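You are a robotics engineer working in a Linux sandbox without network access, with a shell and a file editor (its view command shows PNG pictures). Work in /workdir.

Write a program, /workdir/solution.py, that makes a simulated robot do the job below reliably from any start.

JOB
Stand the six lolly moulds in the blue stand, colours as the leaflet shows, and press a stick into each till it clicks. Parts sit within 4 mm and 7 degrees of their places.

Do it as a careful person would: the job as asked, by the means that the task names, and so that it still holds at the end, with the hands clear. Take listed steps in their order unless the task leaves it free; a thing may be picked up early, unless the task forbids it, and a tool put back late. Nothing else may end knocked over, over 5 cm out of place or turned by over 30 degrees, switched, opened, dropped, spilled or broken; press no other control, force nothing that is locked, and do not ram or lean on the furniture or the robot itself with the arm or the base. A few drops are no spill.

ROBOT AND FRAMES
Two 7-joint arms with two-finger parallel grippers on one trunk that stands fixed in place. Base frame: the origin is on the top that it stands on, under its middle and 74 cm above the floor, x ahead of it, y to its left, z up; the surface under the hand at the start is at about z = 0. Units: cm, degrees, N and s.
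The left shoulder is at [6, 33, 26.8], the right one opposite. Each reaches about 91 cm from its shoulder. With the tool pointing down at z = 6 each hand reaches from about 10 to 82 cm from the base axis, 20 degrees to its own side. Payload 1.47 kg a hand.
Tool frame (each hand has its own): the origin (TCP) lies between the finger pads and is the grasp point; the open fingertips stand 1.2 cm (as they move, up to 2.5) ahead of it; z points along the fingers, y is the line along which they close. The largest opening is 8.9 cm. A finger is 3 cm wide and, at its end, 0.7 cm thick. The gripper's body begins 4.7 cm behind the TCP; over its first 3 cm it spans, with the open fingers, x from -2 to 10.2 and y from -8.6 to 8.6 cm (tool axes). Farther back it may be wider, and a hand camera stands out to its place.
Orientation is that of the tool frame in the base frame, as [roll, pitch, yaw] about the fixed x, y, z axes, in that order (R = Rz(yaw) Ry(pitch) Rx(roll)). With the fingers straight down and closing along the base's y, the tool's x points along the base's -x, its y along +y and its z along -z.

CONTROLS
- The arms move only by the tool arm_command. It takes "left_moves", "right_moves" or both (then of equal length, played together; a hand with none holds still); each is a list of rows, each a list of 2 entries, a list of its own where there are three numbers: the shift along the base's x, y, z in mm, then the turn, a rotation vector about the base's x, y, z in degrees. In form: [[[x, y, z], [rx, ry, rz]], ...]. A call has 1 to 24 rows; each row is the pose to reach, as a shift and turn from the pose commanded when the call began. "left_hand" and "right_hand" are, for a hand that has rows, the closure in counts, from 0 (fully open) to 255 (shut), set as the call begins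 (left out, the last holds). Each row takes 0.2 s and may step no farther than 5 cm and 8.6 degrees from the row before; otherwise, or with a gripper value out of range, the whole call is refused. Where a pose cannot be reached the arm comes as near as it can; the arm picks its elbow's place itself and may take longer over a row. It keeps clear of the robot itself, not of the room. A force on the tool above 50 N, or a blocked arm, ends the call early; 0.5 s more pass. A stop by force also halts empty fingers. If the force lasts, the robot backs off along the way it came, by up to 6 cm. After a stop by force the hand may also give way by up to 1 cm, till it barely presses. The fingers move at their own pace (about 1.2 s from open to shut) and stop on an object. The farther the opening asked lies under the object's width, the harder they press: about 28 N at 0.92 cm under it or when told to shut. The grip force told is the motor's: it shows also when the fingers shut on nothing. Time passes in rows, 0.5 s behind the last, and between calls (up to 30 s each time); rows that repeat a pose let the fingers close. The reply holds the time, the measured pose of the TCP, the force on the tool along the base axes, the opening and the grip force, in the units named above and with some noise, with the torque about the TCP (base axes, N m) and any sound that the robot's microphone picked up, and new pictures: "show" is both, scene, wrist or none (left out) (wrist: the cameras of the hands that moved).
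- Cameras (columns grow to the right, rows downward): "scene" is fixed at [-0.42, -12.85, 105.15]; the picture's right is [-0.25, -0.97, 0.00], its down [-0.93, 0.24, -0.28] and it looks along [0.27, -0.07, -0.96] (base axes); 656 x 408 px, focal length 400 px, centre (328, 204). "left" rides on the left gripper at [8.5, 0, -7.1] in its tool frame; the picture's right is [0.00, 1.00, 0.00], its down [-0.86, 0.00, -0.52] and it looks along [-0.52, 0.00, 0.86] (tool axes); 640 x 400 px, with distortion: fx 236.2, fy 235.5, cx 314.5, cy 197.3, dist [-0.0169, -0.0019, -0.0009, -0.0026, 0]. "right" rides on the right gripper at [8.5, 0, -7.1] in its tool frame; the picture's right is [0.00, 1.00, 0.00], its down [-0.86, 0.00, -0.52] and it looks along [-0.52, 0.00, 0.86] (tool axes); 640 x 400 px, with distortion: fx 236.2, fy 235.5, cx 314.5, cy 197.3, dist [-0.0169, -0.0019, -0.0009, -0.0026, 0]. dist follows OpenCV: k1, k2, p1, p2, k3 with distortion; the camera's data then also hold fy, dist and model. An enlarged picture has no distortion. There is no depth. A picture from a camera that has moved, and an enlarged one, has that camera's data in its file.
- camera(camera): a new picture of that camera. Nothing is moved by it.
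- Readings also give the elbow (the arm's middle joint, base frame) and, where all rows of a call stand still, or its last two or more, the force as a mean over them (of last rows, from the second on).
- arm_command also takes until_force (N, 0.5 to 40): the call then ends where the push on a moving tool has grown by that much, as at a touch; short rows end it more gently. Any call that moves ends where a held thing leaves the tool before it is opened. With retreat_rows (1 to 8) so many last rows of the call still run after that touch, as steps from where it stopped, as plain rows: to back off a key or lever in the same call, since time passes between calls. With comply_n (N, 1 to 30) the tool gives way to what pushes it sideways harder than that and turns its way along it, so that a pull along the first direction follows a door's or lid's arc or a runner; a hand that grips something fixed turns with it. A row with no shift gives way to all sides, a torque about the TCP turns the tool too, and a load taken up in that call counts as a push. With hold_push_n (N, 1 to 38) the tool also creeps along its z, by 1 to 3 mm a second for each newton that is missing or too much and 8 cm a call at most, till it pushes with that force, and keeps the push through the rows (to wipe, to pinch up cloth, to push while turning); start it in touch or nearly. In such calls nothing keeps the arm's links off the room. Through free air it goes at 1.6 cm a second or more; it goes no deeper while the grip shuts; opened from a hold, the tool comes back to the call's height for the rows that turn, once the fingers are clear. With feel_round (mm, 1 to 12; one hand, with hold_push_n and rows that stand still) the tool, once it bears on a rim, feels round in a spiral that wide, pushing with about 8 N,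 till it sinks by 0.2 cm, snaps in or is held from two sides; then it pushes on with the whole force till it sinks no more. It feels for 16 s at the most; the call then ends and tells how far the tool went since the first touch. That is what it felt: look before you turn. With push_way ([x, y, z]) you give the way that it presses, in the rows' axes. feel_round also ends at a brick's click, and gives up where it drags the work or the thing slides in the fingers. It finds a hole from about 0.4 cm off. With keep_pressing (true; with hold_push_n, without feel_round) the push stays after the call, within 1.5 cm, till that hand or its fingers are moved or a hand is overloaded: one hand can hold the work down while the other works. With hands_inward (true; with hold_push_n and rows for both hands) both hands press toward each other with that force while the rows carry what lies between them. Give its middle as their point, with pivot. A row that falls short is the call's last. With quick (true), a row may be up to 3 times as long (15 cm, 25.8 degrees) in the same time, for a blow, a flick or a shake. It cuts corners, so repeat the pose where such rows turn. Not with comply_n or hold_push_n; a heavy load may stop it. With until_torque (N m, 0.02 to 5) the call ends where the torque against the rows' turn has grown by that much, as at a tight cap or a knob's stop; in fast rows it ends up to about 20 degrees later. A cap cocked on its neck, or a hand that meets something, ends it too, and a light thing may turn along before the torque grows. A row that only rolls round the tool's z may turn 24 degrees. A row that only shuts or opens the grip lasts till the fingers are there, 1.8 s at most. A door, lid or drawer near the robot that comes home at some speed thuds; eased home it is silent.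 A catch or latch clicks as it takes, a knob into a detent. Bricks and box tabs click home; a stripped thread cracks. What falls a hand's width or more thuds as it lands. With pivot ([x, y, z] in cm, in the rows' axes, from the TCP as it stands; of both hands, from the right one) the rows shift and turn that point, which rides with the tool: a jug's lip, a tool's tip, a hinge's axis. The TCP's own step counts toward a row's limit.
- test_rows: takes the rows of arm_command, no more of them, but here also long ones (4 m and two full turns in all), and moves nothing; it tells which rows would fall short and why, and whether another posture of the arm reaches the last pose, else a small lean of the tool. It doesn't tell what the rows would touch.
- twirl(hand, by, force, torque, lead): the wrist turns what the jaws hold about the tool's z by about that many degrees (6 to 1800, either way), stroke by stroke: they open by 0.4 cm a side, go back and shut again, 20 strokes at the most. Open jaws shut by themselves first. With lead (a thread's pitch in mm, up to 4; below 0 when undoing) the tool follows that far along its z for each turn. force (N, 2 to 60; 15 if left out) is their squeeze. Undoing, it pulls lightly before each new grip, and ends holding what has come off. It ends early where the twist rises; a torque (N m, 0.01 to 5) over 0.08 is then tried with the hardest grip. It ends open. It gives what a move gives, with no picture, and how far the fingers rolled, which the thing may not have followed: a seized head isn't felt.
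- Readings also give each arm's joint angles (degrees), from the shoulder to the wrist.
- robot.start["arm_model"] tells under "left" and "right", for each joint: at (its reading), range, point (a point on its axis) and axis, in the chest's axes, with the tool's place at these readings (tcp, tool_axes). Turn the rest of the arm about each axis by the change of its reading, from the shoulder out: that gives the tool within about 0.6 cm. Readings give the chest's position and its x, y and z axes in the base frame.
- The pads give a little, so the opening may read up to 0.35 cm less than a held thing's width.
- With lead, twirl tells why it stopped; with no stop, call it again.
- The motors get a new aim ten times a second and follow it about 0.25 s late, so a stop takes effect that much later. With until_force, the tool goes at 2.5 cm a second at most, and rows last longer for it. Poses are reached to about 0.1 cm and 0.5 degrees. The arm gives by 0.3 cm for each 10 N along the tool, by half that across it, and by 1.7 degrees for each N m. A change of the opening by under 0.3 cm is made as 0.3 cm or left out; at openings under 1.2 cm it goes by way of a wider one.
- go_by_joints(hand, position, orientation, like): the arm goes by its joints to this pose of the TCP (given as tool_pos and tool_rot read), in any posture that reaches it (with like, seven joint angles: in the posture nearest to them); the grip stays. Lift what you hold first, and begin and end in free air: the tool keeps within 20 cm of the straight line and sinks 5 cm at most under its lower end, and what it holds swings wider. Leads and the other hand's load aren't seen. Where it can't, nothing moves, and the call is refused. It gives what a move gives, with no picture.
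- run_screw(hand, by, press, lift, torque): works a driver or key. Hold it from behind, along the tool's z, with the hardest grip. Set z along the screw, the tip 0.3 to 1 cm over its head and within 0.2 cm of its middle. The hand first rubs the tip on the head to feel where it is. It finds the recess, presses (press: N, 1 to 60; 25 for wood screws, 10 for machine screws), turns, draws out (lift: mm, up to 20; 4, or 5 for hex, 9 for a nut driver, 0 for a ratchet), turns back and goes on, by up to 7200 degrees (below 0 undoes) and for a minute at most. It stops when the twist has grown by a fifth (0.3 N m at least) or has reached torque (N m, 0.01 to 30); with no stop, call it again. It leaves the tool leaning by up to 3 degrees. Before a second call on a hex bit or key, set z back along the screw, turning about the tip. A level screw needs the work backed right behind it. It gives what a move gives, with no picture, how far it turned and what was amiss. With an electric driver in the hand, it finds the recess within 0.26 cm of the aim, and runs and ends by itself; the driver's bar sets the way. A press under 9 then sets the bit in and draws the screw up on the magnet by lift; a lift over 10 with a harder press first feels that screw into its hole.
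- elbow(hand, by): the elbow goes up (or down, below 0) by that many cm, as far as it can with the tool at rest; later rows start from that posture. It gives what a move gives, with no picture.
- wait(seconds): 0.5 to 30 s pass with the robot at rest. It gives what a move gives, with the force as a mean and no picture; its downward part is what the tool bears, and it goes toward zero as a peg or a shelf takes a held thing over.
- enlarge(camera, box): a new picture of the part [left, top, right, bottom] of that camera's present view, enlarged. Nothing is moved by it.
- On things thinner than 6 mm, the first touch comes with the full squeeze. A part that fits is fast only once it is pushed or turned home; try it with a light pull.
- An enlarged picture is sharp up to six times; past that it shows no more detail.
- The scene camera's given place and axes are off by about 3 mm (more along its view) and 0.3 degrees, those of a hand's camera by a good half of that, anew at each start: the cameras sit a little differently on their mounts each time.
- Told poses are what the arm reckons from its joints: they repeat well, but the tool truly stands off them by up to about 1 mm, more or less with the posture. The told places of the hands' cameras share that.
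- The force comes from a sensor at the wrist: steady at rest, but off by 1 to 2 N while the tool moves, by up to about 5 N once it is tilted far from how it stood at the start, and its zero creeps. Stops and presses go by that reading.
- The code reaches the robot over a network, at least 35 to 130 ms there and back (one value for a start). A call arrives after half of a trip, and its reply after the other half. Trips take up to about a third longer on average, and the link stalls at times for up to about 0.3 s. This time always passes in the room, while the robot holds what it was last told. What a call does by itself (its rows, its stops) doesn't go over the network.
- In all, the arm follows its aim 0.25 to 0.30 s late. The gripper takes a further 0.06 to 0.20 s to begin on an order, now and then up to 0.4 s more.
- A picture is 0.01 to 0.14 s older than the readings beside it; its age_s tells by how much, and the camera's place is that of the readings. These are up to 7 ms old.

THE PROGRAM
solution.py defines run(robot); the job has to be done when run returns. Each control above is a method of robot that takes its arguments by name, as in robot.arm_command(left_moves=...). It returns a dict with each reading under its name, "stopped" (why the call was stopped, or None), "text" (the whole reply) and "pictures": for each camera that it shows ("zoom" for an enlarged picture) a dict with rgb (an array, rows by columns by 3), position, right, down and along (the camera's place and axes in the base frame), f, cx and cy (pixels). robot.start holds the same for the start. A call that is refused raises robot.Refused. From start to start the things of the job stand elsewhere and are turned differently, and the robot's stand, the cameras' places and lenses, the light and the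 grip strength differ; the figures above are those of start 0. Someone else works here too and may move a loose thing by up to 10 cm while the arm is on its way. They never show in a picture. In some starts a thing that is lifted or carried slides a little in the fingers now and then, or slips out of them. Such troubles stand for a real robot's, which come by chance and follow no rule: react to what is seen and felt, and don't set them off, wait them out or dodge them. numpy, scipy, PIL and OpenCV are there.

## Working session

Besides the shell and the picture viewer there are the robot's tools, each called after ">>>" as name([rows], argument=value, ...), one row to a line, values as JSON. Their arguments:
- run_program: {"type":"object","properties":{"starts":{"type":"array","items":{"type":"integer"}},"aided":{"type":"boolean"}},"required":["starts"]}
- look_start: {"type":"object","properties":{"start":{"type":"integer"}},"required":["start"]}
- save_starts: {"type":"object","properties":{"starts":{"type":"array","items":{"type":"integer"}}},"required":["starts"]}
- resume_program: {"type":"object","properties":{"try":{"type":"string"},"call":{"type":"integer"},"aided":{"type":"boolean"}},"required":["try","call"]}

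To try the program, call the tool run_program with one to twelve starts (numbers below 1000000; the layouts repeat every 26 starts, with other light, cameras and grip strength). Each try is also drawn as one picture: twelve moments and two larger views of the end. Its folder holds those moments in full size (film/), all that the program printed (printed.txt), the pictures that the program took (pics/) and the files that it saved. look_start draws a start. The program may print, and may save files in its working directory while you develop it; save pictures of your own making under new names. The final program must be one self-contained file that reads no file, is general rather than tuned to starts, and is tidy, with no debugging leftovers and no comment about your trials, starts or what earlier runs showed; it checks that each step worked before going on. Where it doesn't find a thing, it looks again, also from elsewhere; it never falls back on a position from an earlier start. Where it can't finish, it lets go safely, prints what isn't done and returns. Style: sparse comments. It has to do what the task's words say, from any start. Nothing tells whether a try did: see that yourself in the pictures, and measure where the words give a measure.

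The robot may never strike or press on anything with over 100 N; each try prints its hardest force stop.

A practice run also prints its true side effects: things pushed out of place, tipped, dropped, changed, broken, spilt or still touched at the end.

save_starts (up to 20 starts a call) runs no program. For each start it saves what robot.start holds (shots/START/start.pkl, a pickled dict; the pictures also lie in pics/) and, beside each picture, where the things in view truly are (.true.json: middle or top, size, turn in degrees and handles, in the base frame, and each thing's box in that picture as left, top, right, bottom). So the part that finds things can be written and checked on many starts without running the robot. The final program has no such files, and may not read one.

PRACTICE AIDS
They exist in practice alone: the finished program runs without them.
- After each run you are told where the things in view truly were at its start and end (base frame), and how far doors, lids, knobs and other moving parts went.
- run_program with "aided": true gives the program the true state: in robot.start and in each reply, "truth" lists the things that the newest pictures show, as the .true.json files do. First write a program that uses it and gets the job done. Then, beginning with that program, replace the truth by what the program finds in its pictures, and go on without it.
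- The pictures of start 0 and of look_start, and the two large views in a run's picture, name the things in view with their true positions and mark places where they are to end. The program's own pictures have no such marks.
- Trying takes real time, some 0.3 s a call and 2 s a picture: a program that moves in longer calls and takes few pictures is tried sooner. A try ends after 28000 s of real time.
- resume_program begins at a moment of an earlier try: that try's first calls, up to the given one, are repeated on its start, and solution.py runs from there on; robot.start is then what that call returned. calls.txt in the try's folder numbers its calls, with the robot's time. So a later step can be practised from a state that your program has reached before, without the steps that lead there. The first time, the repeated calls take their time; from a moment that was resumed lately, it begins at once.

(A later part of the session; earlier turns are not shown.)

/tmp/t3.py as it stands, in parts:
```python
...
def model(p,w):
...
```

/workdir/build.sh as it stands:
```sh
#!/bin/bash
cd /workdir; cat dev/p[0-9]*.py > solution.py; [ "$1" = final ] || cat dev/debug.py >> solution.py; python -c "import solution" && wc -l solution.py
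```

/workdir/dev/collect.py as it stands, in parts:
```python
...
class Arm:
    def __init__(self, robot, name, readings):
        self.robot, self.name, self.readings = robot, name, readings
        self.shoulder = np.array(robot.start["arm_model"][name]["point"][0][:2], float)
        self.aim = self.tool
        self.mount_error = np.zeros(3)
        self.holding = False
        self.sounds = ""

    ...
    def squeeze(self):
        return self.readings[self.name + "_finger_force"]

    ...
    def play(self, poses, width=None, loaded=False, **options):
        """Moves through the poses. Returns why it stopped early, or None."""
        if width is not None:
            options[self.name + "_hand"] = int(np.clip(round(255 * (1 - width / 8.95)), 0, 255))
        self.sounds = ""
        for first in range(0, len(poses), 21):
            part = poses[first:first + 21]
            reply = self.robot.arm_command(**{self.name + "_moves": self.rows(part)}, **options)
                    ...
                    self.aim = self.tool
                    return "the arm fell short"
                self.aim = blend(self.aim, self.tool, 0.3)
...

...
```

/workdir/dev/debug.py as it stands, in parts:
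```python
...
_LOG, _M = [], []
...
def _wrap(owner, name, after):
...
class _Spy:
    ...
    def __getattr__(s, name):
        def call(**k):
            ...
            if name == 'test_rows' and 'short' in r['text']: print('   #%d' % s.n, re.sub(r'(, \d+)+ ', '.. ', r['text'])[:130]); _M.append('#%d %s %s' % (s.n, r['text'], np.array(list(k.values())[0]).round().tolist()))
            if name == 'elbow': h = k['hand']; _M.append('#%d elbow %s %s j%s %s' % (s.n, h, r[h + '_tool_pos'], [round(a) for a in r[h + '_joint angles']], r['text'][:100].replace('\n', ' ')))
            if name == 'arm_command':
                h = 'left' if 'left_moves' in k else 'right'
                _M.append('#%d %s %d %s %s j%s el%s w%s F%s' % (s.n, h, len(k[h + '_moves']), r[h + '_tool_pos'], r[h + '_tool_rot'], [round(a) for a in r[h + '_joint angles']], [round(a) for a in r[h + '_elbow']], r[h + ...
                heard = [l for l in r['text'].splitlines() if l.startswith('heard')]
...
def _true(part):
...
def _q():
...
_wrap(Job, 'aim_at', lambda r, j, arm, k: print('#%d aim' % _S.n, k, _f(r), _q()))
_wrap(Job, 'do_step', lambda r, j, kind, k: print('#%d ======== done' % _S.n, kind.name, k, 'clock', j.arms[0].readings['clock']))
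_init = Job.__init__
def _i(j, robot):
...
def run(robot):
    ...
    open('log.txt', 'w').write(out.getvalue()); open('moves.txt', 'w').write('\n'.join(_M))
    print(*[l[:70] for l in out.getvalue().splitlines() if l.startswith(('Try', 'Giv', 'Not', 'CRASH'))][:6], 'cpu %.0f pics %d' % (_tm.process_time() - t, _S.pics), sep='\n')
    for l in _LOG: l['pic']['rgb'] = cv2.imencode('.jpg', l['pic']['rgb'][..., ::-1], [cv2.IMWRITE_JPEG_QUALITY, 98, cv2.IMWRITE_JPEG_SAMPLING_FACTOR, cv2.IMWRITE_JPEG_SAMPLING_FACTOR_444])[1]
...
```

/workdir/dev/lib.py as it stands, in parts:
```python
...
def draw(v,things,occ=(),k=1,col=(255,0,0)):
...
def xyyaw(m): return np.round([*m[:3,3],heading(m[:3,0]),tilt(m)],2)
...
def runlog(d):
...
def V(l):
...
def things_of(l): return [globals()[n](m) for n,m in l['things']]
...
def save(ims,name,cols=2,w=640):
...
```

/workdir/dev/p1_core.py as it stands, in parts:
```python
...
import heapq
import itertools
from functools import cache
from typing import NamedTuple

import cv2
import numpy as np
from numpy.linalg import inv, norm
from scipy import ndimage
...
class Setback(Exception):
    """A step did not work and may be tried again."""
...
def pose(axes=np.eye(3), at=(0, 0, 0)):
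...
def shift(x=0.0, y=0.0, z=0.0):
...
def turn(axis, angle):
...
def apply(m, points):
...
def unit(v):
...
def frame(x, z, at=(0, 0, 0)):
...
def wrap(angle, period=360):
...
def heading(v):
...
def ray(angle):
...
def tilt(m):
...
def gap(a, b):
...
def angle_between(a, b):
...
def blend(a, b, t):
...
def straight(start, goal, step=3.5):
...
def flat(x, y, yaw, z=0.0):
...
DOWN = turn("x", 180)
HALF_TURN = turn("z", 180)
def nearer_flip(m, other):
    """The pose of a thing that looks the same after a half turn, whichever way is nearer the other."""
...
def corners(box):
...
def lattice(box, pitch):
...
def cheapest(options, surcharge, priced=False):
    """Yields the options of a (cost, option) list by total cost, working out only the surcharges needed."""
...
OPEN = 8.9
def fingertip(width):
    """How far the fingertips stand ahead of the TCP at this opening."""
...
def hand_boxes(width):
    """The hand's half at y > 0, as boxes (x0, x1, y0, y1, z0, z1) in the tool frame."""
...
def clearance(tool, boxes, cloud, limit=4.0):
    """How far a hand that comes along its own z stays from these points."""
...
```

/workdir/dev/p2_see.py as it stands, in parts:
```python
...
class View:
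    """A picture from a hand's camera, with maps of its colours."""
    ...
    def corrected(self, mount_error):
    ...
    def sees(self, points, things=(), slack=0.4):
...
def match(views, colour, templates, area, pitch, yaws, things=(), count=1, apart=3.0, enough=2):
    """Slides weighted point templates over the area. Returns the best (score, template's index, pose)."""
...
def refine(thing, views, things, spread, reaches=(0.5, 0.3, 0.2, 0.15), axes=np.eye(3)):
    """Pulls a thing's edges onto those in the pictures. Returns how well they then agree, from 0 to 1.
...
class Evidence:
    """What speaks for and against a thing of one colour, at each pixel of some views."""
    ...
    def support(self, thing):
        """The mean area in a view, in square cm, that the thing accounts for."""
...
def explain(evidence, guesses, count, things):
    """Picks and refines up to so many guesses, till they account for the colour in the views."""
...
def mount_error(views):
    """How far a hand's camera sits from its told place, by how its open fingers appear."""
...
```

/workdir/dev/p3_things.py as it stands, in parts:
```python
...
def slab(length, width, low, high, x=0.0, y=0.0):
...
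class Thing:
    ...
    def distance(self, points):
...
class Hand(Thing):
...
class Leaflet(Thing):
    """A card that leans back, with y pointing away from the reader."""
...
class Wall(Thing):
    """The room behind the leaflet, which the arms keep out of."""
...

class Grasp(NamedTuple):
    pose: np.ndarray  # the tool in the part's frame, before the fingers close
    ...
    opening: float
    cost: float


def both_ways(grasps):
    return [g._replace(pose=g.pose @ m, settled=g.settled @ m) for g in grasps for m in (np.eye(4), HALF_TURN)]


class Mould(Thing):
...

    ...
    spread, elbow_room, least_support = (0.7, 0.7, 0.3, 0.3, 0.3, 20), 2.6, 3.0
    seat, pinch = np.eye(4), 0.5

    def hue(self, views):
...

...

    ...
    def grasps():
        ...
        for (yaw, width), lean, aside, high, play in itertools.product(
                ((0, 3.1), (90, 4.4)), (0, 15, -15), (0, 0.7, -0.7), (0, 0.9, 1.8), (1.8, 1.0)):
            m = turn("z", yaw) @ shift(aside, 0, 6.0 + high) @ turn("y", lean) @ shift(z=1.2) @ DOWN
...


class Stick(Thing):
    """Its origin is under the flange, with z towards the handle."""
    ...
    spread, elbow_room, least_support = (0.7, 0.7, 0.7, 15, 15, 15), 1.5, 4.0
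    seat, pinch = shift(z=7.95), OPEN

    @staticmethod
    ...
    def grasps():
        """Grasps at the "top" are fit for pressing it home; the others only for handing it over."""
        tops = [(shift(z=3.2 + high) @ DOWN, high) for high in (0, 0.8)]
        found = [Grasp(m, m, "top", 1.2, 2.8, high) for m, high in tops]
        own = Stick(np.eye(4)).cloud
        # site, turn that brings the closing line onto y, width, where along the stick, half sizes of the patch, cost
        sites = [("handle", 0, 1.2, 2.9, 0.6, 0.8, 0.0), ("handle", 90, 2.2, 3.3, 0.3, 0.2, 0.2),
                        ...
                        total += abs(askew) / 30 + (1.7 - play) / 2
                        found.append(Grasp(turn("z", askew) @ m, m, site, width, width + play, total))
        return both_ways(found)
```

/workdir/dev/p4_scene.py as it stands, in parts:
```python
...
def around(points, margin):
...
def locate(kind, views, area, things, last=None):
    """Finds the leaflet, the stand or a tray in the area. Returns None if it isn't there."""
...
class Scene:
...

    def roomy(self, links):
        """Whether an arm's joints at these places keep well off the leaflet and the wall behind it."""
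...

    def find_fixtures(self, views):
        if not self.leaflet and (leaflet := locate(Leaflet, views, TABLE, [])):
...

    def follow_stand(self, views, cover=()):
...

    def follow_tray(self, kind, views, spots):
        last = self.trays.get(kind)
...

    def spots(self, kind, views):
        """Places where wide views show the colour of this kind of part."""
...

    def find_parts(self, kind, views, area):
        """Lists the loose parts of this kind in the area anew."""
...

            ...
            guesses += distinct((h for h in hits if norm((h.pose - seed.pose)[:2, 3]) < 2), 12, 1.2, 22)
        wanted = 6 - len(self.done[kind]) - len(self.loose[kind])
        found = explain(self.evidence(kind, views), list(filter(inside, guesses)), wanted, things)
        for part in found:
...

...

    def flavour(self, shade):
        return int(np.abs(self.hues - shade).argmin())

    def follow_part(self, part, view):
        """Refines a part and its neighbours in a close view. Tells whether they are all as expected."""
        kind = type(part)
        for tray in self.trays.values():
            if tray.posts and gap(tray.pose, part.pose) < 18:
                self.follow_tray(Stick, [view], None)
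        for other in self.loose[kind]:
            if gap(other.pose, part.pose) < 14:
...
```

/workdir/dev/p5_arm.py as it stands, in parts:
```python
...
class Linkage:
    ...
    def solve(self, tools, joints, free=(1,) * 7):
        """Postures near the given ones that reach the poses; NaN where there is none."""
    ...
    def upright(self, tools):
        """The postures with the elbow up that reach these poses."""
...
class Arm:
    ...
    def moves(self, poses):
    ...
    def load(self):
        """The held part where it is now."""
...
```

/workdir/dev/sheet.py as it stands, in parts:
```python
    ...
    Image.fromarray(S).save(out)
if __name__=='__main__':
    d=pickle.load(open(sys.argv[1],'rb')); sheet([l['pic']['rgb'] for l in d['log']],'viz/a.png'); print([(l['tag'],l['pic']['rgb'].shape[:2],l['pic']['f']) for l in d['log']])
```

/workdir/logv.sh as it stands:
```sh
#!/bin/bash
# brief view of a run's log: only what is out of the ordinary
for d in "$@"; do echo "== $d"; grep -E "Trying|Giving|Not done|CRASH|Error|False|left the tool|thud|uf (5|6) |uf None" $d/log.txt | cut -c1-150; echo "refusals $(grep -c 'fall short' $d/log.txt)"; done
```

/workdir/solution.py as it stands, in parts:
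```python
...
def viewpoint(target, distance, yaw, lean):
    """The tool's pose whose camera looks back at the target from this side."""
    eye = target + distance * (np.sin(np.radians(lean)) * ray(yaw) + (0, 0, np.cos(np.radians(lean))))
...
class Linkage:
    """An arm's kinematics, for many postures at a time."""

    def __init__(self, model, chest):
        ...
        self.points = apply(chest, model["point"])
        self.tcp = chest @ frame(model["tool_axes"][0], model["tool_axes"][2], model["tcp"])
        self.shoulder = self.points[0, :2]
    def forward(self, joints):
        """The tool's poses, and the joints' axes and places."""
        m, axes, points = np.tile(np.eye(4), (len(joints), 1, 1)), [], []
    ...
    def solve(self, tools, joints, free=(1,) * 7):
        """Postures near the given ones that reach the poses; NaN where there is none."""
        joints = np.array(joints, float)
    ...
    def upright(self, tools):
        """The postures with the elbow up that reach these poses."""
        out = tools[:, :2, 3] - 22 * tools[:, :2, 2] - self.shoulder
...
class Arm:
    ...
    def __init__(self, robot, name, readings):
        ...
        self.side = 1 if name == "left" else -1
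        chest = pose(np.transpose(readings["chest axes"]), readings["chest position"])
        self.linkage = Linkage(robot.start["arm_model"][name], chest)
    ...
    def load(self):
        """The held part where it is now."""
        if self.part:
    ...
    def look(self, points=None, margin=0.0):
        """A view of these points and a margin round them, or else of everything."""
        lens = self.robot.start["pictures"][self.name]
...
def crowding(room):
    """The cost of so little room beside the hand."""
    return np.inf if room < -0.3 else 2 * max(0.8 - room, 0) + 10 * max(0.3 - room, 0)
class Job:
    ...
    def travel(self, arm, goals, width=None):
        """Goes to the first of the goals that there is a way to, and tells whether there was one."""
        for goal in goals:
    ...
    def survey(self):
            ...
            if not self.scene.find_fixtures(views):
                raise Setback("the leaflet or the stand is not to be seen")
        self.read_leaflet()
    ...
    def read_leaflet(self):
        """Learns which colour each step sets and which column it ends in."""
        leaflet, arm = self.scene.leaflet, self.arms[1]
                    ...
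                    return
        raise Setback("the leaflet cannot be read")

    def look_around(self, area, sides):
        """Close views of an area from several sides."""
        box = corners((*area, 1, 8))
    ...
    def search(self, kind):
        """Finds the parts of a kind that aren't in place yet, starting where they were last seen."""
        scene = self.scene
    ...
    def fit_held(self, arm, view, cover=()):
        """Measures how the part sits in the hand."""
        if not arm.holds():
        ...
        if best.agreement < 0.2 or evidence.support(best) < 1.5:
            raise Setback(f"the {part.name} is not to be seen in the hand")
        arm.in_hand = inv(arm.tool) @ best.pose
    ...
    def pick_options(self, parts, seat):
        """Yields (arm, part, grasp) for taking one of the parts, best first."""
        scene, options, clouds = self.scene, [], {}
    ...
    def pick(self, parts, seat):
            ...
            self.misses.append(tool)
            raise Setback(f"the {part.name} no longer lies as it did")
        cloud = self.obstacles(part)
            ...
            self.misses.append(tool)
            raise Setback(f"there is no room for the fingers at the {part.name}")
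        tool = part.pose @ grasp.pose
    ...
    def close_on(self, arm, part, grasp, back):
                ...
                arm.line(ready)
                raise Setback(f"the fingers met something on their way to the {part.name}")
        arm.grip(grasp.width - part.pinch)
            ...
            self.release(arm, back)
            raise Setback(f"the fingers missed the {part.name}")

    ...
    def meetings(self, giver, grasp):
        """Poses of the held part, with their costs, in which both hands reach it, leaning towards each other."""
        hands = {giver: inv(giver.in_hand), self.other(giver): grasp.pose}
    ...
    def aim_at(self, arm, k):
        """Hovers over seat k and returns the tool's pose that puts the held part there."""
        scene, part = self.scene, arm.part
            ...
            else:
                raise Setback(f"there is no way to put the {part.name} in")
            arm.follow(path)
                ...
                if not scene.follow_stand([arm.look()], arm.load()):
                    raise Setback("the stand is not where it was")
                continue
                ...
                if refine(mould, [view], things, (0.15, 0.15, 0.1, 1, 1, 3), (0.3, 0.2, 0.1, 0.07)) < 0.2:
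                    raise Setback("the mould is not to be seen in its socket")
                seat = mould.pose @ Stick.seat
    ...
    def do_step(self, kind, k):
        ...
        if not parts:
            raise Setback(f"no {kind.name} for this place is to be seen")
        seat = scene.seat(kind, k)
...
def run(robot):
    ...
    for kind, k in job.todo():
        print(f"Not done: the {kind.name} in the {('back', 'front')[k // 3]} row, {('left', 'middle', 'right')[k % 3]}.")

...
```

```bash
cd /workdir && sed -n '/#2[78][0-9] /,/#46[0-9] /p' runs/016_start3/log.txt | grep -v -E "fall short|stand True| aim " | cut -c1-150 | head -40; cat > /tmp/a.py <<'E'
exec(open('/workdir/dev/lib.py').read())
L=runlog('016_start3'); ns=[n for n in L if 360<n<392]; print(ns)
ims=[]
for n in (ns[0],ns[1],ns[2],ns[-1]):
    l=L[n]; v=V(l); T=things_of(l); ims+=[draw(v,[t for t in T if isinstance(t,(Stick,StickTray))],T)]
save(ims,'a',2,600)
E
python /tmp/a.py
```

```text
#274 held right top d [-0.01  0.   -0.11] [ 0.  -1.2 -0. ] err [-0.06 -0.06 -0.09] t-0.8 1 St0.50
   #277 right uf 4 row 17 :  [] [29.92, -30.16, 11.91] [0.0, 0.1, 1.2] w 1.2
   #278 right uf 12 row 7 :  ['heard: snap'] [29.94, -30.2, 11.83] [0.0, 0.0, 1.1] w 1.2
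#280 ======== done stick 3 clock 524.3
#283 follow stick True (35.06 -59.57 2.25 y9 t109.2) err [ 0.03  0.02 -0.07] t0.2 sup 19.8 left 0.0 St0.65 St0.59
#286 closed right blade 1.15 open 2.8 cost 0.86 room 0.48 w 1.2 (34.48 -56.15 4.98 y-81 t175.8) j [-34, 2, -5, 148, 7, 32, 34]
   #289 right uf None row 14 : the held thing left the tool;  ['heard: thud'] [43.87, -34.12, 25.64] [0.0, -0.1, 0.0] w 0.0
Trying again: the stick left the hand.
#305 found stick [  6.96  30.96 -66.1  -42.1 ] 
     (19.09 -54.01 1.62 y-41 t108.7) s20.4 q0.54 
#319 found stick [ 34.87  58.87 -48.1  -24.1 ] 
     (19.09 -54.01 1.62 y-41 t108.7) s20.4 q0.54  
     (49.70 -32.24 1.99 y-23 t70.7) s17.4 q0.52 
#322 follow stick True (19.09 -53.98 1.71 y-41 t109.5) err [ 0.02  0.02 -0.11] t0.5 sup 18.5 left 0.0 St0.53 St0.47
#325 closed right flange 5.0 open 6.7 cost 1.11 room 0.98 w 5.0 (18.87 -54.29 4.14 y-131 t175.3) j [-38, -19, -27, 170, -9, 29, 75]
#332 held right flange d [-0.09  0.06 -0.15] [ 1.4  0.9 -0.4] err [-0.07 -0.    0.07] t-0.5 1 St0.65
#335 closed left blade 0.3 open 2.0 cost 0.00 room 1.00 w 0.33 (30.19 1.59 14.67 y9 t139.4) j [21, -18, 23, 156, 78, 35, -9]
#347 held left blade d [ 0.07  0.02 -0.23] [ 0.1 -2.   0.4] err [-0.01  0.19 -0.07] t1.3 1 St0.64
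#350 closed right top 1.2 open 2.8 cost 0.00 room 1.00 w 1.2 (32.48 -3.59 15.17 y55 t115.5) j [35, -4, -15, 152, 82, 62, -120]
#359 held right top d [-0.12 -0.04  0.31] [ 0.2 -2.3 -0.1] err [ 0.04 -0.01 -0.05] t-0.0 1 St0.43
   #363 right uf 12 row 7 :  ['heard: snap'] [37.11, -31.13, 12.14] [0.2, -0.1, 1.0] w 1.2
#365 ======== done stick 4 clock 680.1
#369 follow stick True (49.71 -32.14 2.02 y-24 t71.7) err [ 0.07  0.13 -0.15] t1.7 sup 10.9 left 0.0 St0.56
   #371 right uf 6 row 16 :  [] [47.94, -37.1, 5.33] [0.6, -0.4, 0.5] w 3.88
Trying again: the fingers met something on their way to the stick.
#386 found stick [ 37.66  61.66 -44.26 -20.26] 
     (49.72 -32.25 2.02 y-23 t70.9) s17.3 q0.54 
#389 follow stick True (49.69 -32.25 2.05 y-23 t70.9) err [-0.06  0.01 -0.13] t0.9 sup 18.7 left 0.0 St0.54
   #391 right uf 6 row 15 :  [] [48.05, -36.55, 5.97] [0.4, -0.5, 0.2] w 3.85
Trying again: the fingers met something on their way to the stick.
#406 found stick [ 37.65  61.65 -44.38 -20.38] 
     (49.73 -32.26 1.99 y-23 t70.9) s17.3 q0.53 
#409 follow stick True (49.77 -32.18 2.02 y-23 t71.4) err [ 0.03  0.08 -0.15] t1.4 sup 10.6 left 0.0 St0.58
   #411 right uf 6 row 16 :  [] [47.98, -37.05, 5.32] [1.0, -0.2, 0.7] w 3.85
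Trying again: the fingers met something on their way to the stick.
#426 found stick [ 37.73  61.73 -44.31 -20.31] 
     (49.71 -32.29 1.98 y-23 t70.7) s17.4 q0.53 
#429 follow stick True (49.70 -32.31 2.02 y-22 t70.9) err [-0.05 -0.04 -0.16] t-0.1 sup 18.8 left 0.0 St0.53
   #431 right uf 6 row 15 :  [] [48.08, -36.57, 5.94] [0.5, -0.3, 0.1] w 3.88
Trying again: the fingers met something on their way to the stick.
[369, 375, 379, 382, 386, 389]
```

View /workdir/viz/a.png

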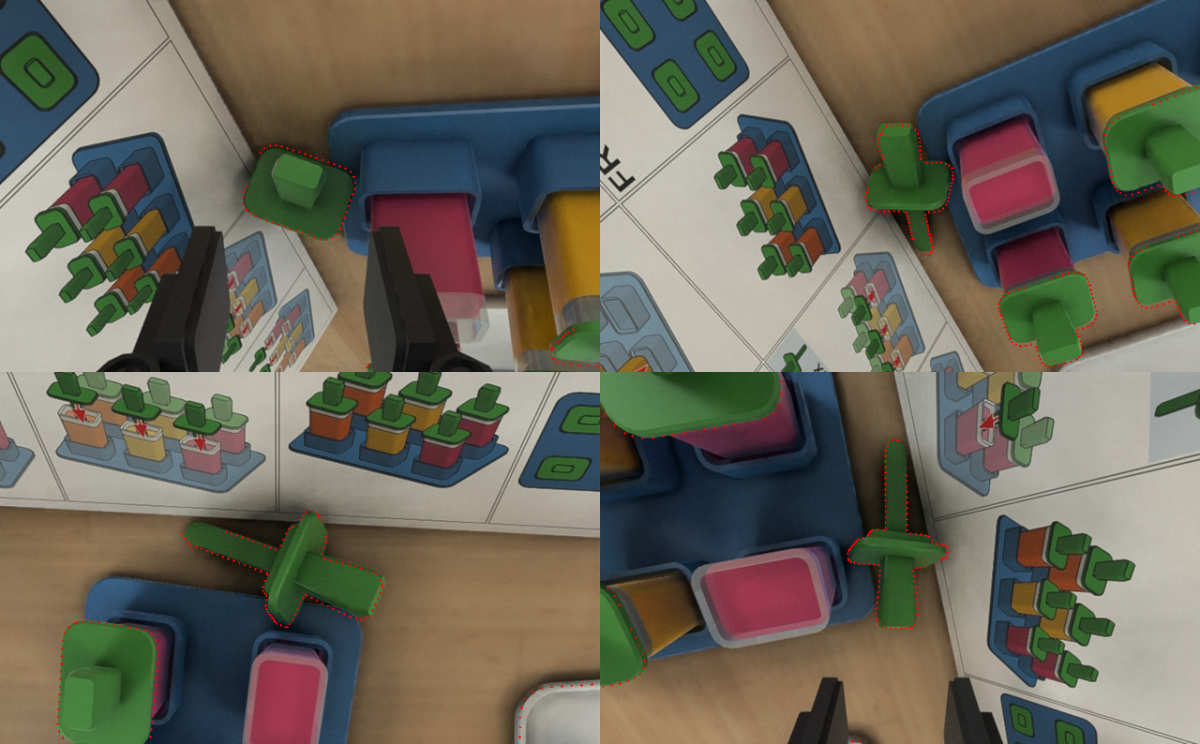

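```bash
cd /workdir && cat > /tmp/k3.py <<'E'
exec(open('/workdir/dev/lib.py').read())
import re,ast
def replay(run,start,calls):
    S=pickle.load(open(f'/workdir/shots/{start%26}/start.pkl','rb'))
    class R: start=S
    arms={h:Arm(R,h,dict(S)) for h in ('left','right')}; last={}
    for l in open(f'/workdir/runs/{run}_start{start}/moves.txt'):
        n=int(l.split()[0][1:])
        m=re.match(r'#(\d+) (left|right) (\d+) (\[.*?\]) (\[.*?\]) j(\[.*?\])',l)
        if m: last[m[2]]=[pose(Rotation.from_euler('xyz',ast.literal_eval(m[5]),degrees=True).as_matrix(),ast.literal_eval(m[4])),ast.literal_eval(m[6])]
        m=re.match(r'#(\d+) elbow (left|right) (\[.*?\]) j(\[.*?\])',l)
        if m: last[m[2]][1]=ast.literal_eval(m[4])
        if n in calls:
            h=l.split()[1]; T,q=last[h]; rows=ast.literal_eval(l[l.index('[[['):]); q=np.array([q],float)
            print(n,h,q[0],l[l.index('(row'):][:60],{k:xyyaw(v[0]).round().tolist() for k,v in last.items()})
            for k,(d,r) in enumerate(rows):
                g=pose(Rotation.from_rotvec(r,degrees=True).as_matrix()@T[:3,:3],T[:3,3]+np.array(d)/10)
                q=arms[h].linkage.solve(g[None],q)
                if k%3==2 or k==len(rows)-1: print('   ',k+1,xyyaw(g).round(),q[0].round(),arms[h].linkage.upright(g[None])[0].round())
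if __name__=='__main__': replay('016',4,(163,342))
E
python /tmp/k3.py
```

```text
163 right [-152.   49.  162.  164.  -17.   66.  -72.] (row 15: the arm would meet the robot's body; short by 0.7 c {'left': [25.0, 28.0, 40.0, -15.0, 180.0], 'right': [29.0, -30.0, 17.0, 95.0, 178.0]}
    3 [ 31. -30.  31.  87. 173.] [-151.   44.  162.  137.   -7.   90.  -70.] [  3. -41.   0. 137.   4.  90. -84.]
    6 [ 34. -32.  23.  55. 152.] [-155.   18.  152.  132.    5.   88.  -56.] [ -6. -15.   0. 132.  11.  89. -63.]
    9 [ 36. -41.  15.  -3. 146.] [-163.   -5.  145.  125.    5.   85.  -14.] [-17.   4.   0. 125.   3.  85. -12.]
    12 [ 38. -53.  23. -62. 161.] [-166.    4.  138.  119.   -7.   83.   35.] [-29.  -3.   0. 119.  -5.  83.  33.]
    15 [ 36. -59.  33. -92. 178.] [-172.   20.  140.  115.  -14.   82.   64.] [-40. -15.   0. 115.  -2.  80.  52.]
    17 [ 36. -59.  10. -92. 178.] [-168.    2.  128.  141.   -5.   41.   55.] [-40.  -1.   0. 141.  -3.  41.  53.]
342 right [ 21. -47.   2. 158.   2.  68. -73.] (row 19: joint 2, 7 at its end (1 is at the shoulder); short {'left': [26.0, 42.0, 39.0, 25.0, 180.0], 'right': [28.0, -23.0, 21.0, 94.0, 179.0]}
    3 [ 30. -25.  20.  79. 179.] [ 15. -44.   2. 157.   3.  67. -64.] [ 17. -44.   0. 158.   2.  67. -62.]
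    6 [ 32. -29.  20.  53. 177.] [  6. -40.   1. 156.   4.  65. -48.] [  7. -40.   0. 156.   3.  65. -48.]
    9 [ 34. -35.  18.  17. 176.] [ -7. -34.   1. 154.   5.  62. -26.] [ -6. -34.   0. 154.   4.  62. -25.]
    12 [ 34. -42.  17. -23. 173.] [-20. -27.  -2. 152.   6.  58.  -2.] [-22. -27.   0. 152.   7.  58.  -2.]
    15 [ 33. -49.  15. -59. 172.] [-31. -20.  -4. 150.   6.  55.  21.] [-35. -20.   0. 150.   8.  56.  19.]
    18 [ 30. -54.  14. -86. 170.] [-38. -16.  -7. 148.   7.  54.  37.] [-45. -15.   0. 148.   9.  54.  35.]
    21 [  29.  -56.    5. -102.  169.] [-40.  -2.  -9. 153.  14.  36.  42.] [-49.  -2.   0. 153.  14.  36.  41.]
```

```bash
cd /workdir && cp -r dev /tmp/dev_bak1 && cat > dev/p5_arm.py <<'E'


# ---------------------------------------------------------------- the arms

LENS = frame((0, 1, 0), (-0.517, 0, 0.856), (8.5, 0, -7.1))


def viewpoint(target, distance, yaw, lean):
    """The tool's pose whose camera looks back at the target from this side."""
    eye = target + distance * (np.sin(np.radians(lean)) * ray(yaw) + (0, 0, np.cos(np.radians(lean))))
    return pose(at=eye) @ turn("z", yaw) @ turn("y", lean - 17) @ DOWN @ pose(at=-LENS[:3, 3])


class Linkage:
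    """An arm's kinematics, for many postures at a time."""

    def __init__(self, model, chest):
        self.zero = np.array(model["at"], float)
        self.range = np.array(model["range"], float)
        self.axes = np.array([unit(chest[:3, :3] @ axis) for axis in model["axis"]])
        self.points = apply(chest, model["point"])
        self.tcp = chest @ frame(model["tool_axes"][0], model["tool_axes"][2], model["tcp"])
        self.shoulder = self.points[0, :2]
        self.spins = np.zeros((7, 4, 4))
        self.spins[:, :3, :3] = np.cross(np.eye(3), self.axes[:, None])
        self.spins[:, :3, 3] = np.cross(self.points, self.axes)

    def forward(self, joints):
        """The tool's poses, and the joints' axes and places."""
        angles = np.radians(joints - self.zero)[..., None, None]
        m = np.eye(4) + np.sin(angles) * self.spins + (1 - np.cos(angles)) * (self.spins @ self.spins)
        for k in range(1, 7):
            m[:, k] = m[:, k - 1] @ m[:, k]
        axes, points = ((m[..., :3, :3] @ v[..., None])[..., 0] for v in (self.axes, self.points))
        return m[:, 6] @ self.tcp, axes, points + m[..., :3, 3]

    def solve(self, tools, joints, free=(1,) * 7):
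        """Postures near the given ones that reach the poses; NaN where there is none."""
        joints = np.array(joints, float)
        for _ in range(12):
            now, axes, points = self.forward(joints)
            twists = np.cross(now[:, :3, :3], tools[:, :3, :3], axis=1).sum(2) / 2
            errors = np.hstack([(tools - now)[:, :3, 3] / 30, twists])
            if np.abs(errors).max() < 2e-4:
                break
            rates = np.dstack([np.cross(axes, now[:, None, :3, 3] - points) / 30, axes]) * np.reshape(free, (7, 1))
            steps = (rates @ np.linalg.solve(rates.swapaxes(1, 2) @ rates + 1e-3 * np.eye(6), errors[..., None]))[..., 0]
            joints += np.degrees(steps / np.maximum(2 * norm(steps, axis=1, keepdims=True), 1))
        return np.where(norm(errors, axis=1, keepdims=True) < 0.002, joints, np.nan)

    def upright(self, tools):
        """The postures with the elbow up that reach these poses."""
        out = tools[:, :2, 3] - 22 * tools[:, :2, 2] - self.shoulder
        spin = tools[:, :2, 0] - tools[:, :2, 2] * (tools[:, 2, 0] / (tools[:, 2, 2] - 1.001))[:, None]
        seeds, way = np.tile([0.0, -25, 0, 130, 0, 65, 0], (len(tools), 1)), np.sign(self.axes[0, 2])
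        seeds[:, 0], seeds[:, 6] = way * heading(out.T), way * (heading(out.T) - heading(spin.T))
        joints = self.solve(tools, seeds, (1, 1, 0, 1, 1, 1, 1))
        joints[:, 6] = wrap(joints[:, 6])
        return joints

    def track(self, tools, joints):
        """The postures on a way through these poses, or None if a joint would jump or come to its stop."""
        postures = [joints]
        for tool in tools:
            postures.append(self.solve(tool[None], postures[-1:])[0])
            margin = np.minimum(postures[-1] - self.range[:, 0], self.range[:, 1] - postures[-1])
            if not (margin.min() > 1.5 and np.abs(postures[-1] - postures[-2]).max() < 30):
                return None
        return np.array(postures)


class Arm:
    # the joint angles beyond which a posture counts as strained, and as out of the question
    EASY = np.array([(-100, 100), (-60, 45), (-90, 90), (60, 150), (-80, 80), (38, 125), (-100, 100)])
    LIMITS = np.array([(-150, 150), (-105, 95), (-170, 170), (25, 178), (-150, 150), (6, 165), (-166, 166)])

    def __init__(self, robot, name, readings, scene):
        self.robot, self.name, self.readings, self.scene = robot, name, readings, scene
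        self.side = 1 if name == "left" else -1
        chest = pose(np.transpose(readings["chest axes"]), readings["chest position"])
        self.linkage = Linkage(robot.start["arm_model"][name], chest)
        self.shoulder = self.linkage.shoulder
        self.aim = self.tool
        self.mount_error = np.zeros(3)
        self.part = self.grasp = self.in_hand = None
        self.parked = self.clicked = False

    @property
    def tool(self):
        axes = Rotation.from_euler("xyz", self.readings[self.name + "_tool_rot"], degrees=True)
        return pose(axes.as_matrix(), self.readings[self.name + "_tool_pos"])

    @property
    def width(self):
        return self.readings[self.name + "_width"]

    @property
    def joints(self):
        return np.array(self.readings[self.name + "_joint angles"], float)

    def bearing(self, m):
        return heading(m[:2, 3] - self.shoulder)

    def radius(self, m):
        return norm(m[:2, 3] - self.shoulder)

    def polar(self, bearing, radius, height, lean=0, yaw=0):
        return flat(*(self.shoulder + radius * ray(bearing)[:2]), bearing + yaw, height) @ turn("y", -lean) @ DOWN

    def headroom(self, postures):
        return self.scene.headroom(self.linkage.forward(postures)[2][:, 2:])

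    def strains(self, tools):
        """A cost for each pose, which grows near the joints' stops, a straight wrist or elbow, and the wall."""
        tools = np.reshape(tools, (-1, 4, 4))
        costs = np.full(len(tools), np.inf)
        near = norm(tools[:, :2, 3] - 22 * tools[:, :2, 2] - self.shoulder, axis=1) < 70
        if near.any():
            postures = self.linkage.upright(tools[near])
            beyond = ((postures[..., None] - self.EASY) / (self.LIMITS - self.EASY)).reshape(len(postures), -1)
            beyond = np.maximum(np.column_stack([beyond, 1 - self.headroom(postures) / 3]), 0)
            costs[near] = np.where((beyond < 1).all(1), 2 * (beyond ** 3).sum(1), np.inf)
        return costs

    def swing(self, start, goal, pull=0):
        """The poses of an even sweep of all joints, drawn towards the shoulder by so much."""
        a, b = self.linkage.solve(start[None], [self.joints]), self.linkage.upright(goal[None])
        if np.isnan(a + b).any():
            return []
        t = np.linspace(0, 1, 200)[:, None]
        t -= 0.06 * np.sin(2 * np.pi * t)
        tools = self.linkage.forward(a + (b - a) * t)[0]
        outward = tools[:, :2, 3] - self.shoulder
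        tools[:, :2, 3] -= pull * np.sin(np.pi * t) * outward / norm(outward, axis=1, keepdims=True)
        steps = np.diff(tools, axis=0)
        pace = max(norm(steps[:, :3, 3], axis=1).max() / (3.8 if self.part else 4.7),
                   np.degrees(norm(steps[:, :3, :3], axis=(1, 2)).max() / 2 ** 0.5) / 8.0, 1 / 199)
        return [*tools[199:0:-max(int(1 / pace), 1)][:0:-1], goal]

    def manages(self, poses):
        """Whether the arm gets through the poses within its stops and with its links clear of the room."""
        postures = self.linkage.track(poses, self.joints)
        if postures is None:
            return False
        room = self.headroom(postures)
        return room.min() > min(0, room[0] - 0.5)

    def reaches(self, poses):
        some = poses[::-1][::len(poses) // 24 + 1][::-1]
        return "fall short" not in self.robot.test_rows(**self.moves(some))["text"]

    def unwind(self, is_clear):
        """Brings a shoulder that has wound up back to the upright posture, if there is room for that."""
        tool = self.tool
        goal = self.linkage.upright(tool[None])[0]
        if abs(self.joints[2]) < 30 or np.isnan(goal).any():
            return
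        postures = np.linspace(self.joints, goal, 7)
        if self.headroom(postures)[1:].min() > 0 and all(map(is_clear, self.linkage.forward(postures)[0])):
            angles = Rotation.from_matrix(tool[:3, :3]).as_euler("xyz", degrees=True)
            with suppress(self.robot.Refused):
                self.readings.update(self.robot.go_by_joints(
                    hand=self.name, position=tool[:3, 3].tolist(), orientation=angles.tolist(), like=goal.tolist()))
            self.aim = self.tool

    def moves(self, poses):
        rows, last = [], np.zeros(3)
        for m in poses:
            short = Rotation.from_matrix(m[:3, :3] @ self.aim[:3, :3].T).as_rotvec(degrees=True)
            last = min(short, short * (1 - 360 / max(norm(short), 1e-9)), key=lambda way: norm(way - last))
            rows.append([(10 * (m[:3, 3] - self.aim[:3, 3])).tolist(), last.tolist()])
        return {self.name + "_moves": rows}

    def play(self, poses, width=None, loaded=False, **options):
        """Moves through the poses. Returns why it stopped early, or None."""
        if width is not None:
            options[self.name + "_hand"] = int(np.clip(round(255 * (1 - width / 8.95)), 0, 255))
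        self.parked = False
        for first in range(0, len(poses), 21):
            part = poses[first:first + 21]
            reply = self.robot.arm_command(**self.moves(part), **options)
            self.readings.update(reply)
            self.clicked |= bool(re.search(r"heard:.*(snap|click)", reply["text"]))
            short = not loaded and (gap(part[-1], self.tool) > 0.6 or angle_between(part[-1], self.tool) > 3)
            if reply["stopped"] or short:
                self.aim = self.tool
                if self.part and not self.holds():
                    return f"the {self.part.name} has left the hand"
                return reply["stopped"] or "the arm fell short"
            self.aim = part[-1] if loaded else blend(part[-1], self.tool, 0.3)
        return None

    def follow(self, poses, **options):
        if reason := self.play(poses, **options):
            raise Setback(reason)

    def line(self, goal, step=3.5, **options):
        return self.play(straight(self.aim, goal, step), **options)

    def grip(self, width):
        self.play([self.aim], width=width, loaded=True)

    def grips(self):
        return self.readings[self.name + "_finger_force"] > 4 and self.width > 0.15

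    def holds(self):
        return self.part is not None and self.grips() and self.width > 0.7 * self.grasp.width

    def load(self):
        """The held part where it is now."""
        if self.part:
            self.part.pose = self.tool @ self.in_hand
        return [self.part] if self.part else []

    def bulk(self, width):
        boxes = hand_boxes(max(width, self.width))
        if self.part:
            points = apply(self.in_hand, np.vstack(self.part.hulls))
            low, high = points.min(0), points.max(0)
            boxes = np.vstack([boxes, (low[0], high[0], 0, max(high[1], -low[1]), low[2], high[2])])
        return boxes

    def look(self, points=None, margin=0.0):
        """A view of these points and a margin round them, or else of everything."""
        lens = self.robot.start["pictures"][self.name]
        size = np.array(lens["rgb"].shape[1::-1])
        low, high = (0, 0), size
        if points is not None:
            local = apply(inv(self.tool @ LENS), points)
            uv = np.vstack([lens["f"] * (local[:, :2] + d) / np.maximum(local[:, 2:], 1) for d in (margin, -margin)])
            uv += lens["cx"], lens["cy"]
            low = np.clip(uv.min(0), 0, size - 110)
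            high = np.clip(uv.max(0), low + 110, size)
        reply = self.robot.enlarge(camera=self.name, box=[int(v) for v in (*low, *high)])
        return View(reply["pictures"]["zoom"], self.tool, self.width).corrected(self.mount_error)
E
cat > dev/p6_job.py <<'E'


# ---------------------------------------------------------------- the job

# bearing, radius, height, lean and yaw of the tool for a look across the table
FIRST_LOOKS = {"left": [(-45, 30, 40, 12, 15), (-45, 34, 38, 52, 0)],
               "right": [(-40, 34, 39, 15, 30), (0, 34, 39, 50, 0), (35, 40, 39, 50, -10), (45, 40, 39, 15, -35)]}
FURTHER_LOOKS = {"left": [(-20, 22, 40, 25, 40), (-60, 30, 40, 0, -60)],
                 "right": [(-75, 30, 39, 25, 0), (-20, 30, 39, 0, 110), (20, 26, 39, 30, 0), (60, 34, 39, 0, -120)]}
HOVER = shift(z=12)
BACK_OFF = shift(z=-9)


def crowding(room):
    """The cost of so little room beside the hand."""
    return np.inf if room < -0.3 else 2 * max(0.8 - room, 0) + 10 * max(0.3 - room, 0)


def clusters(spots):
    while spots:
        group = spots[:1]
        for _ in range(3):
            group = [s for s in spots if norm((s - np.mean(group, 0))[:2]) < 24]
        spots = [s for s in spots if not any(s is g for g in group)]
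        yield group


def takes(held, width, options, then=()):
    """Yields (cost, grasp), best first, for the options that a hand at this pose on a part leaves to the other.

    Where grasps are given that are to come then, it has to leave room for one of these in turn.
    """
    def apart(a, b):
        return np.degrees(np.arccos(np.clip(a[:3, 2] @ b[:3, 2], -1, 1)))

    def surcharge(grasp):
        boxes = hand_boxes(grasp.opening)
        room = clearance(grasp.pose, boxes, cloud, 2.0)
        if room > 0.3 and then:
            room = min(room, max((clearance(grasp.pose, boxes, hand, 2.0) for last, hand in later
                                  if 70 < apart(grasp.pose, last.pose) < 122), default=0))
        return max(1.5 - room, 0) if room > 0.3 else np.inf

    cloud = np.vstack([Hand(held, w).cloud for w in (width, width + 1.7)])
    later = [(last, Hand(last.pose, last.opening).cloud) for last in then]
    return cheapest([(cost + abs(apart(g.pose, held) - 95) / 40, g) for g, cost in options.items()
                     if 58 < apart(g.pose, held) < 128], surcharge, priced=True)


class Job:
    def __init__(self, robot):
        readings = dict(robot.start)
        self.scene = Scene()
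        self.arms = [Arm(robot, name, readings, self.scene) for name in ("left", "right")]
        self.troubles = (Setback, robot.Refused)
        self.steps = [(kind, k) for kind in (Mould, Stick) for k in range(6)]
        self.flavours = {}
        self.stale = set()
        self.leads = {Mould: [], Stick: []}
        self.misses = []
        self.finishes = {}

    def other(self, arm):
        return self.arms[arm is self.arms[0]]

    def todo(self):
        return [(kind, k) for kind, k in self.steps if k not in self.scene.done[kind]]

    # ---- getting about

    def obstacles(self, *skip):
        return np.vstack([thing.cloud for thing in self.scene.things(*skip)])

    def route(self, arm, goal, width=0.0, onward=None):
        """A clear way to the goal from which the arm can also go straight onward, or None."""
        other = self.other(arm)
        cloud = np.vstack([self.obstacles()] + [t.cloud for t in [Hand(other.tool, other.width), *other.load()]])
        boxes, floor = arm.bulk(width), np.vstack([corners(box) for box in arm.bulk(width)])
        floor = np.vstack([floor, floor * (1, -1, 1)])

        def room(m):
            return min(clearance(m, boxes, cloud), apply(m, floor)[:, 2].min() - 1)

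        def is_clear(m):
            return room(m) > min(2.5, first - 0.3 + gap(m, arm.aim) / 5, last - 0.3 + gap(m, goal) / 5)

        if (last := room(goal)) < 0.3 or arm.strains(goal)[0] == np.inf:
            return None
        arm.unwind(lambda m: room(m) > 1.5)
        first, refusals = room(arm.aim), 0
        beyond = [] if onward is None else straight(goal, onward, 2.5)
        for height, pull in itertools.product((0, 19, 23, 27, 33, 40), (0, 8, 16, -8)):
            a, b = (shift(z=max(height - m[2, 3], 0)) @ m for m in (arm.aim, goal))
            sweep = arm.swing(a, b, pull)
            path = straight(arm.aim, a) + sweep + straight(b, goal)
            if sweep and all(map(is_clear, path)) and arm.manages(path + beyond):
                if arm.reaches(path + beyond):
                    return path
                if (refusals := refusals + 1) == 3:
                    break
        return None

    def travel(self, arm, goals, width=None, onward=None):
        """Goes to the first of the goals that there is a way to, and tells whether there was one."""
        for goal in goals:
            if path := self.route(arm, goal, width or 0.0, onward):
                arm.follow(path, width=width)
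                return True
        return False

    def park(self, arm):
        if not arm.parked:
            bearings, radius = ((25, 0, -15, -35), 22) if arm.side > 0 else ((-35, -60, -10), 30)
            arm.parked = self.travel(arm, (arm.polar(bearing, radius, 39) for bearing in bearings))

    # ---- looking

    def sweep(self, looks):
        views = {}
        for arm in self.arms:
            if self.scene.leaflet:
                self.park(self.other(arm))
            views[arm] = [arm.look() for look in looks[arm.name] if self.travel(arm, [arm.polar(*look)], OPEN)]
            if arm.side > 0 and not self.scene.leaflet:
                self.travel(arm, [arm.polar(-15, 20, 40)])
        return views

    def survey(self):
        scene = self.scene
        for arm in self.arms:
            high = shift(z=max(38 - arm.aim[2, 3], 0)) @ arm.aim
            near = pose(high[:3, :3], arm.polar(arm.bearing(high), 28, high[2, 3])[:3, 3])
            arm.play(straight(arm.aim, high) + straight(high, near), width=OPEN)
        views = []
        for arm, own in self.sweep(FIRST_LOOKS).items():
            arm.mount_error = mount_error(own or [arm.look()])
            views += [view.corrected(arm.mount_error) for view in own]
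        if not scene.find_fixtures(views):
            views += sum(self.sweep(FURTHER_LOOKS).values(), [])
            if not scene.find_fixtures(views):
                raise Setback("the leaflet or the stand is not to be seen")
        self.read_leaflet()
        for kind in (Mould, Stick):
            self.leads[kind] = scene.spots(kind, views)
            self.search(kind)
        if not scene.learn_flavours():
            raise Setback("three pairs of moulds are not to be seen")

    def read_leaflet(self):
        """Learns which colour each step sets and which column it ends in."""
        leaflet, arm = self.scene.leaflet, self.arms[1]
        for aside, radius in ((0, 32), (15, 28), (-15, 28), (0, 22)):
            if not self.travel(arm, [arm.polar(arm.bearing(leaflet.pose) + aside, radius, 38, 50, -aside)], OPEN):
                continue
            view = arm.look(apply(leaflet.pose, Leaflet.loops[0]))
            clear = refine(leaflet, [view], [], (0.5, 0.5, 0.2, 0.5, 0.5, 1.5), (0.6, 0.4, 0.3)) > 0.3
            spots = apply(leaflet.pose, np.vstack([Leaflet.step_icons, Leaflet.finished_row]))
            if clear and view.sees(spots).all():
                hues = np.reshape([hue([view], spot + lattice(slab(0.5, 0.5, 0, 0), 0.25)) for spot in spots], (2, 3))
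                if np.diff(np.sort(hues)).min() > 10 and np.abs(np.diff(np.sort(hues), axis=0)).max() < 20:
                    by_step, by_column = hues.argsort().argsort().tolist()
                    self.flavours = {k: by_column[k % 3] for k in range(6)}
                    self.steps[:6] = [(Mould, by_column.index(f) + row) for f in by_step for row in (0, 3)]
                    return
        raise Setback("the leaflet cannot be read")

    def look_around(self, area, sides):
        """Close views of an area from several sides."""
        box = corners((*area, 1, 8))
        middle, views = pose(at=box.mean(0)), []
        for arm in sorted(self.arms, key=lambda a: a.radius(middle) + 18 * (a.side > 0)):
            self.park(self.other(arm))
            for yaw, lean in sides[::-1 if arm.joints[6] * arm.side > 0 else 1]:
                tries = (34, 0, lean), (38, 25, lean), (38, -25, lean), (38, 0, -lean / 2 - 5)
                goals = (viewpoint(middle[:3, 3], far, arm.bearing(middle) + yaw + d, slant) for far, d, slant in tries)
                if self.travel(arm, goals, OPEN):
                    views.append(arm.look(box))
            if len(views) > 1:
                break
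        return views

    def search(self, kind):
        """Finds the parts of a kind that aren't in place yet, starting where they were last seen."""
        scene = self.scene
        spots = [part.middle for part in scene.loose[kind]] + self.leads[kind]
        for looks in (FIRST_LOOKS, FURTHER_LOOKS, None):
            for group in clusters(spots):
                if views := self.look_around(around(group, 7), kind.sides):
                    scene.follow_fixtures(kind, views, group)
                    scene.find_parts(kind, views, around(group, 12))
            if looks is None or not scene.missing(kind):
                break
            views = sum(self.sweep(looks).values(), [])
            scene.follow_stand(views)
            spots = scene.spots(kind, views)
        self.leads[kind] = []
        self.stale.discard(kind)

    def fit_held(self, arm, view, cover=()):
        """Measures how the part sits in the hand."""
        if not arm.holds():
            raise Setback(f"the {arm.part.name} has left the hand")
        part, = arm.load()
        things = self.scene.things() + list(cover)
        evidence = Evidence([view], type(part), cover)
        spread = (0.6, 0.12, 0.6) + ((1.5, 12, 2) if arm.grasp.site == "top" else (8, 15, 8))
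        pivot = shift(z=1.3)
        slides = [pivot @ turn("y", a) @ inv(pivot) @ shift(x, 0, z)
                  for a, x, z in itertools.product((0, 20, -20, 45, -45), (0, 1, -1), (0, 1.2))]
        for group in (slides[:1], slides):
            guesses = [type(part)(arm.tool @ slide @ arm.in_hand) for slide in group]
            for guess in guesses:
                guess.agreement = refine(guess, [view], things, spread, (0.6, 0.35, 0.2, 0.1, 0.07), arm.tool[:3, :3])
            best = max(guesses, key=lambda g: g.agreement * evidence.support(g))
            if best.agreement > 0.38:
                break
        if best.agreement < 0.2 or evidence.support(best) < 1.5:
            raise Setback(f"the {part.name} is not to be seen in the hand")
        arm.in_hand = inv(arm.tool) @ best.pose
        arm.load()

    # ---- picking up

    def pick_options(self, parts):
        """Yields (arm, part, grasp) for taking one of the parts, best first."""
        scene, options, clouds = self.scene, [], {}
        for part in parts:
            cloud = self.obstacles(part)
            clouds[part] = cloud[norm(cloud[:, :2] - part.middle[:2], axis=1) < 32]
            raised = np.vstack([part.cloud[::5] + (0, 0, z) for z in (1, 2, 3.5, 5)])
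            buried = sum(other.distance(raised).min() < -0.1 for other in scene.loose[type(part)] if other is not part)
            grasps = [g for g in part.grasps() if part.pose[2, :3] @ g.pose[:3, 2] < -0.76]
            tools = part.pose @ np.reshape([g.pose for g in grasps], (-1, 4, 4))
            costs = np.array([g.cost + (180 - tilt(m)) / 25 + 4 * buried for g, m in zip(grasps, tools)])
            for miss in self.misses:
                costs += 2.5 * ((norm((tools - miss)[:, :3, 3], axis=1) < 2) & (tools[:, :3, 0] @ miss[:3, 0] > 0.8))
            for arm in self.arms:
                for grasp, cost in zip(grasps, costs + arm.strains(tools) + 0.3 * arm.parked):
                    options.append((cost + min(self.finishes[arm].get(grasp, 5), 5), (arm, part, grasp)))
        for arm, part, grasp in cheapest(options, lambda o: crowding(self.room(o[1], o[2], clouds[o[1]]))):
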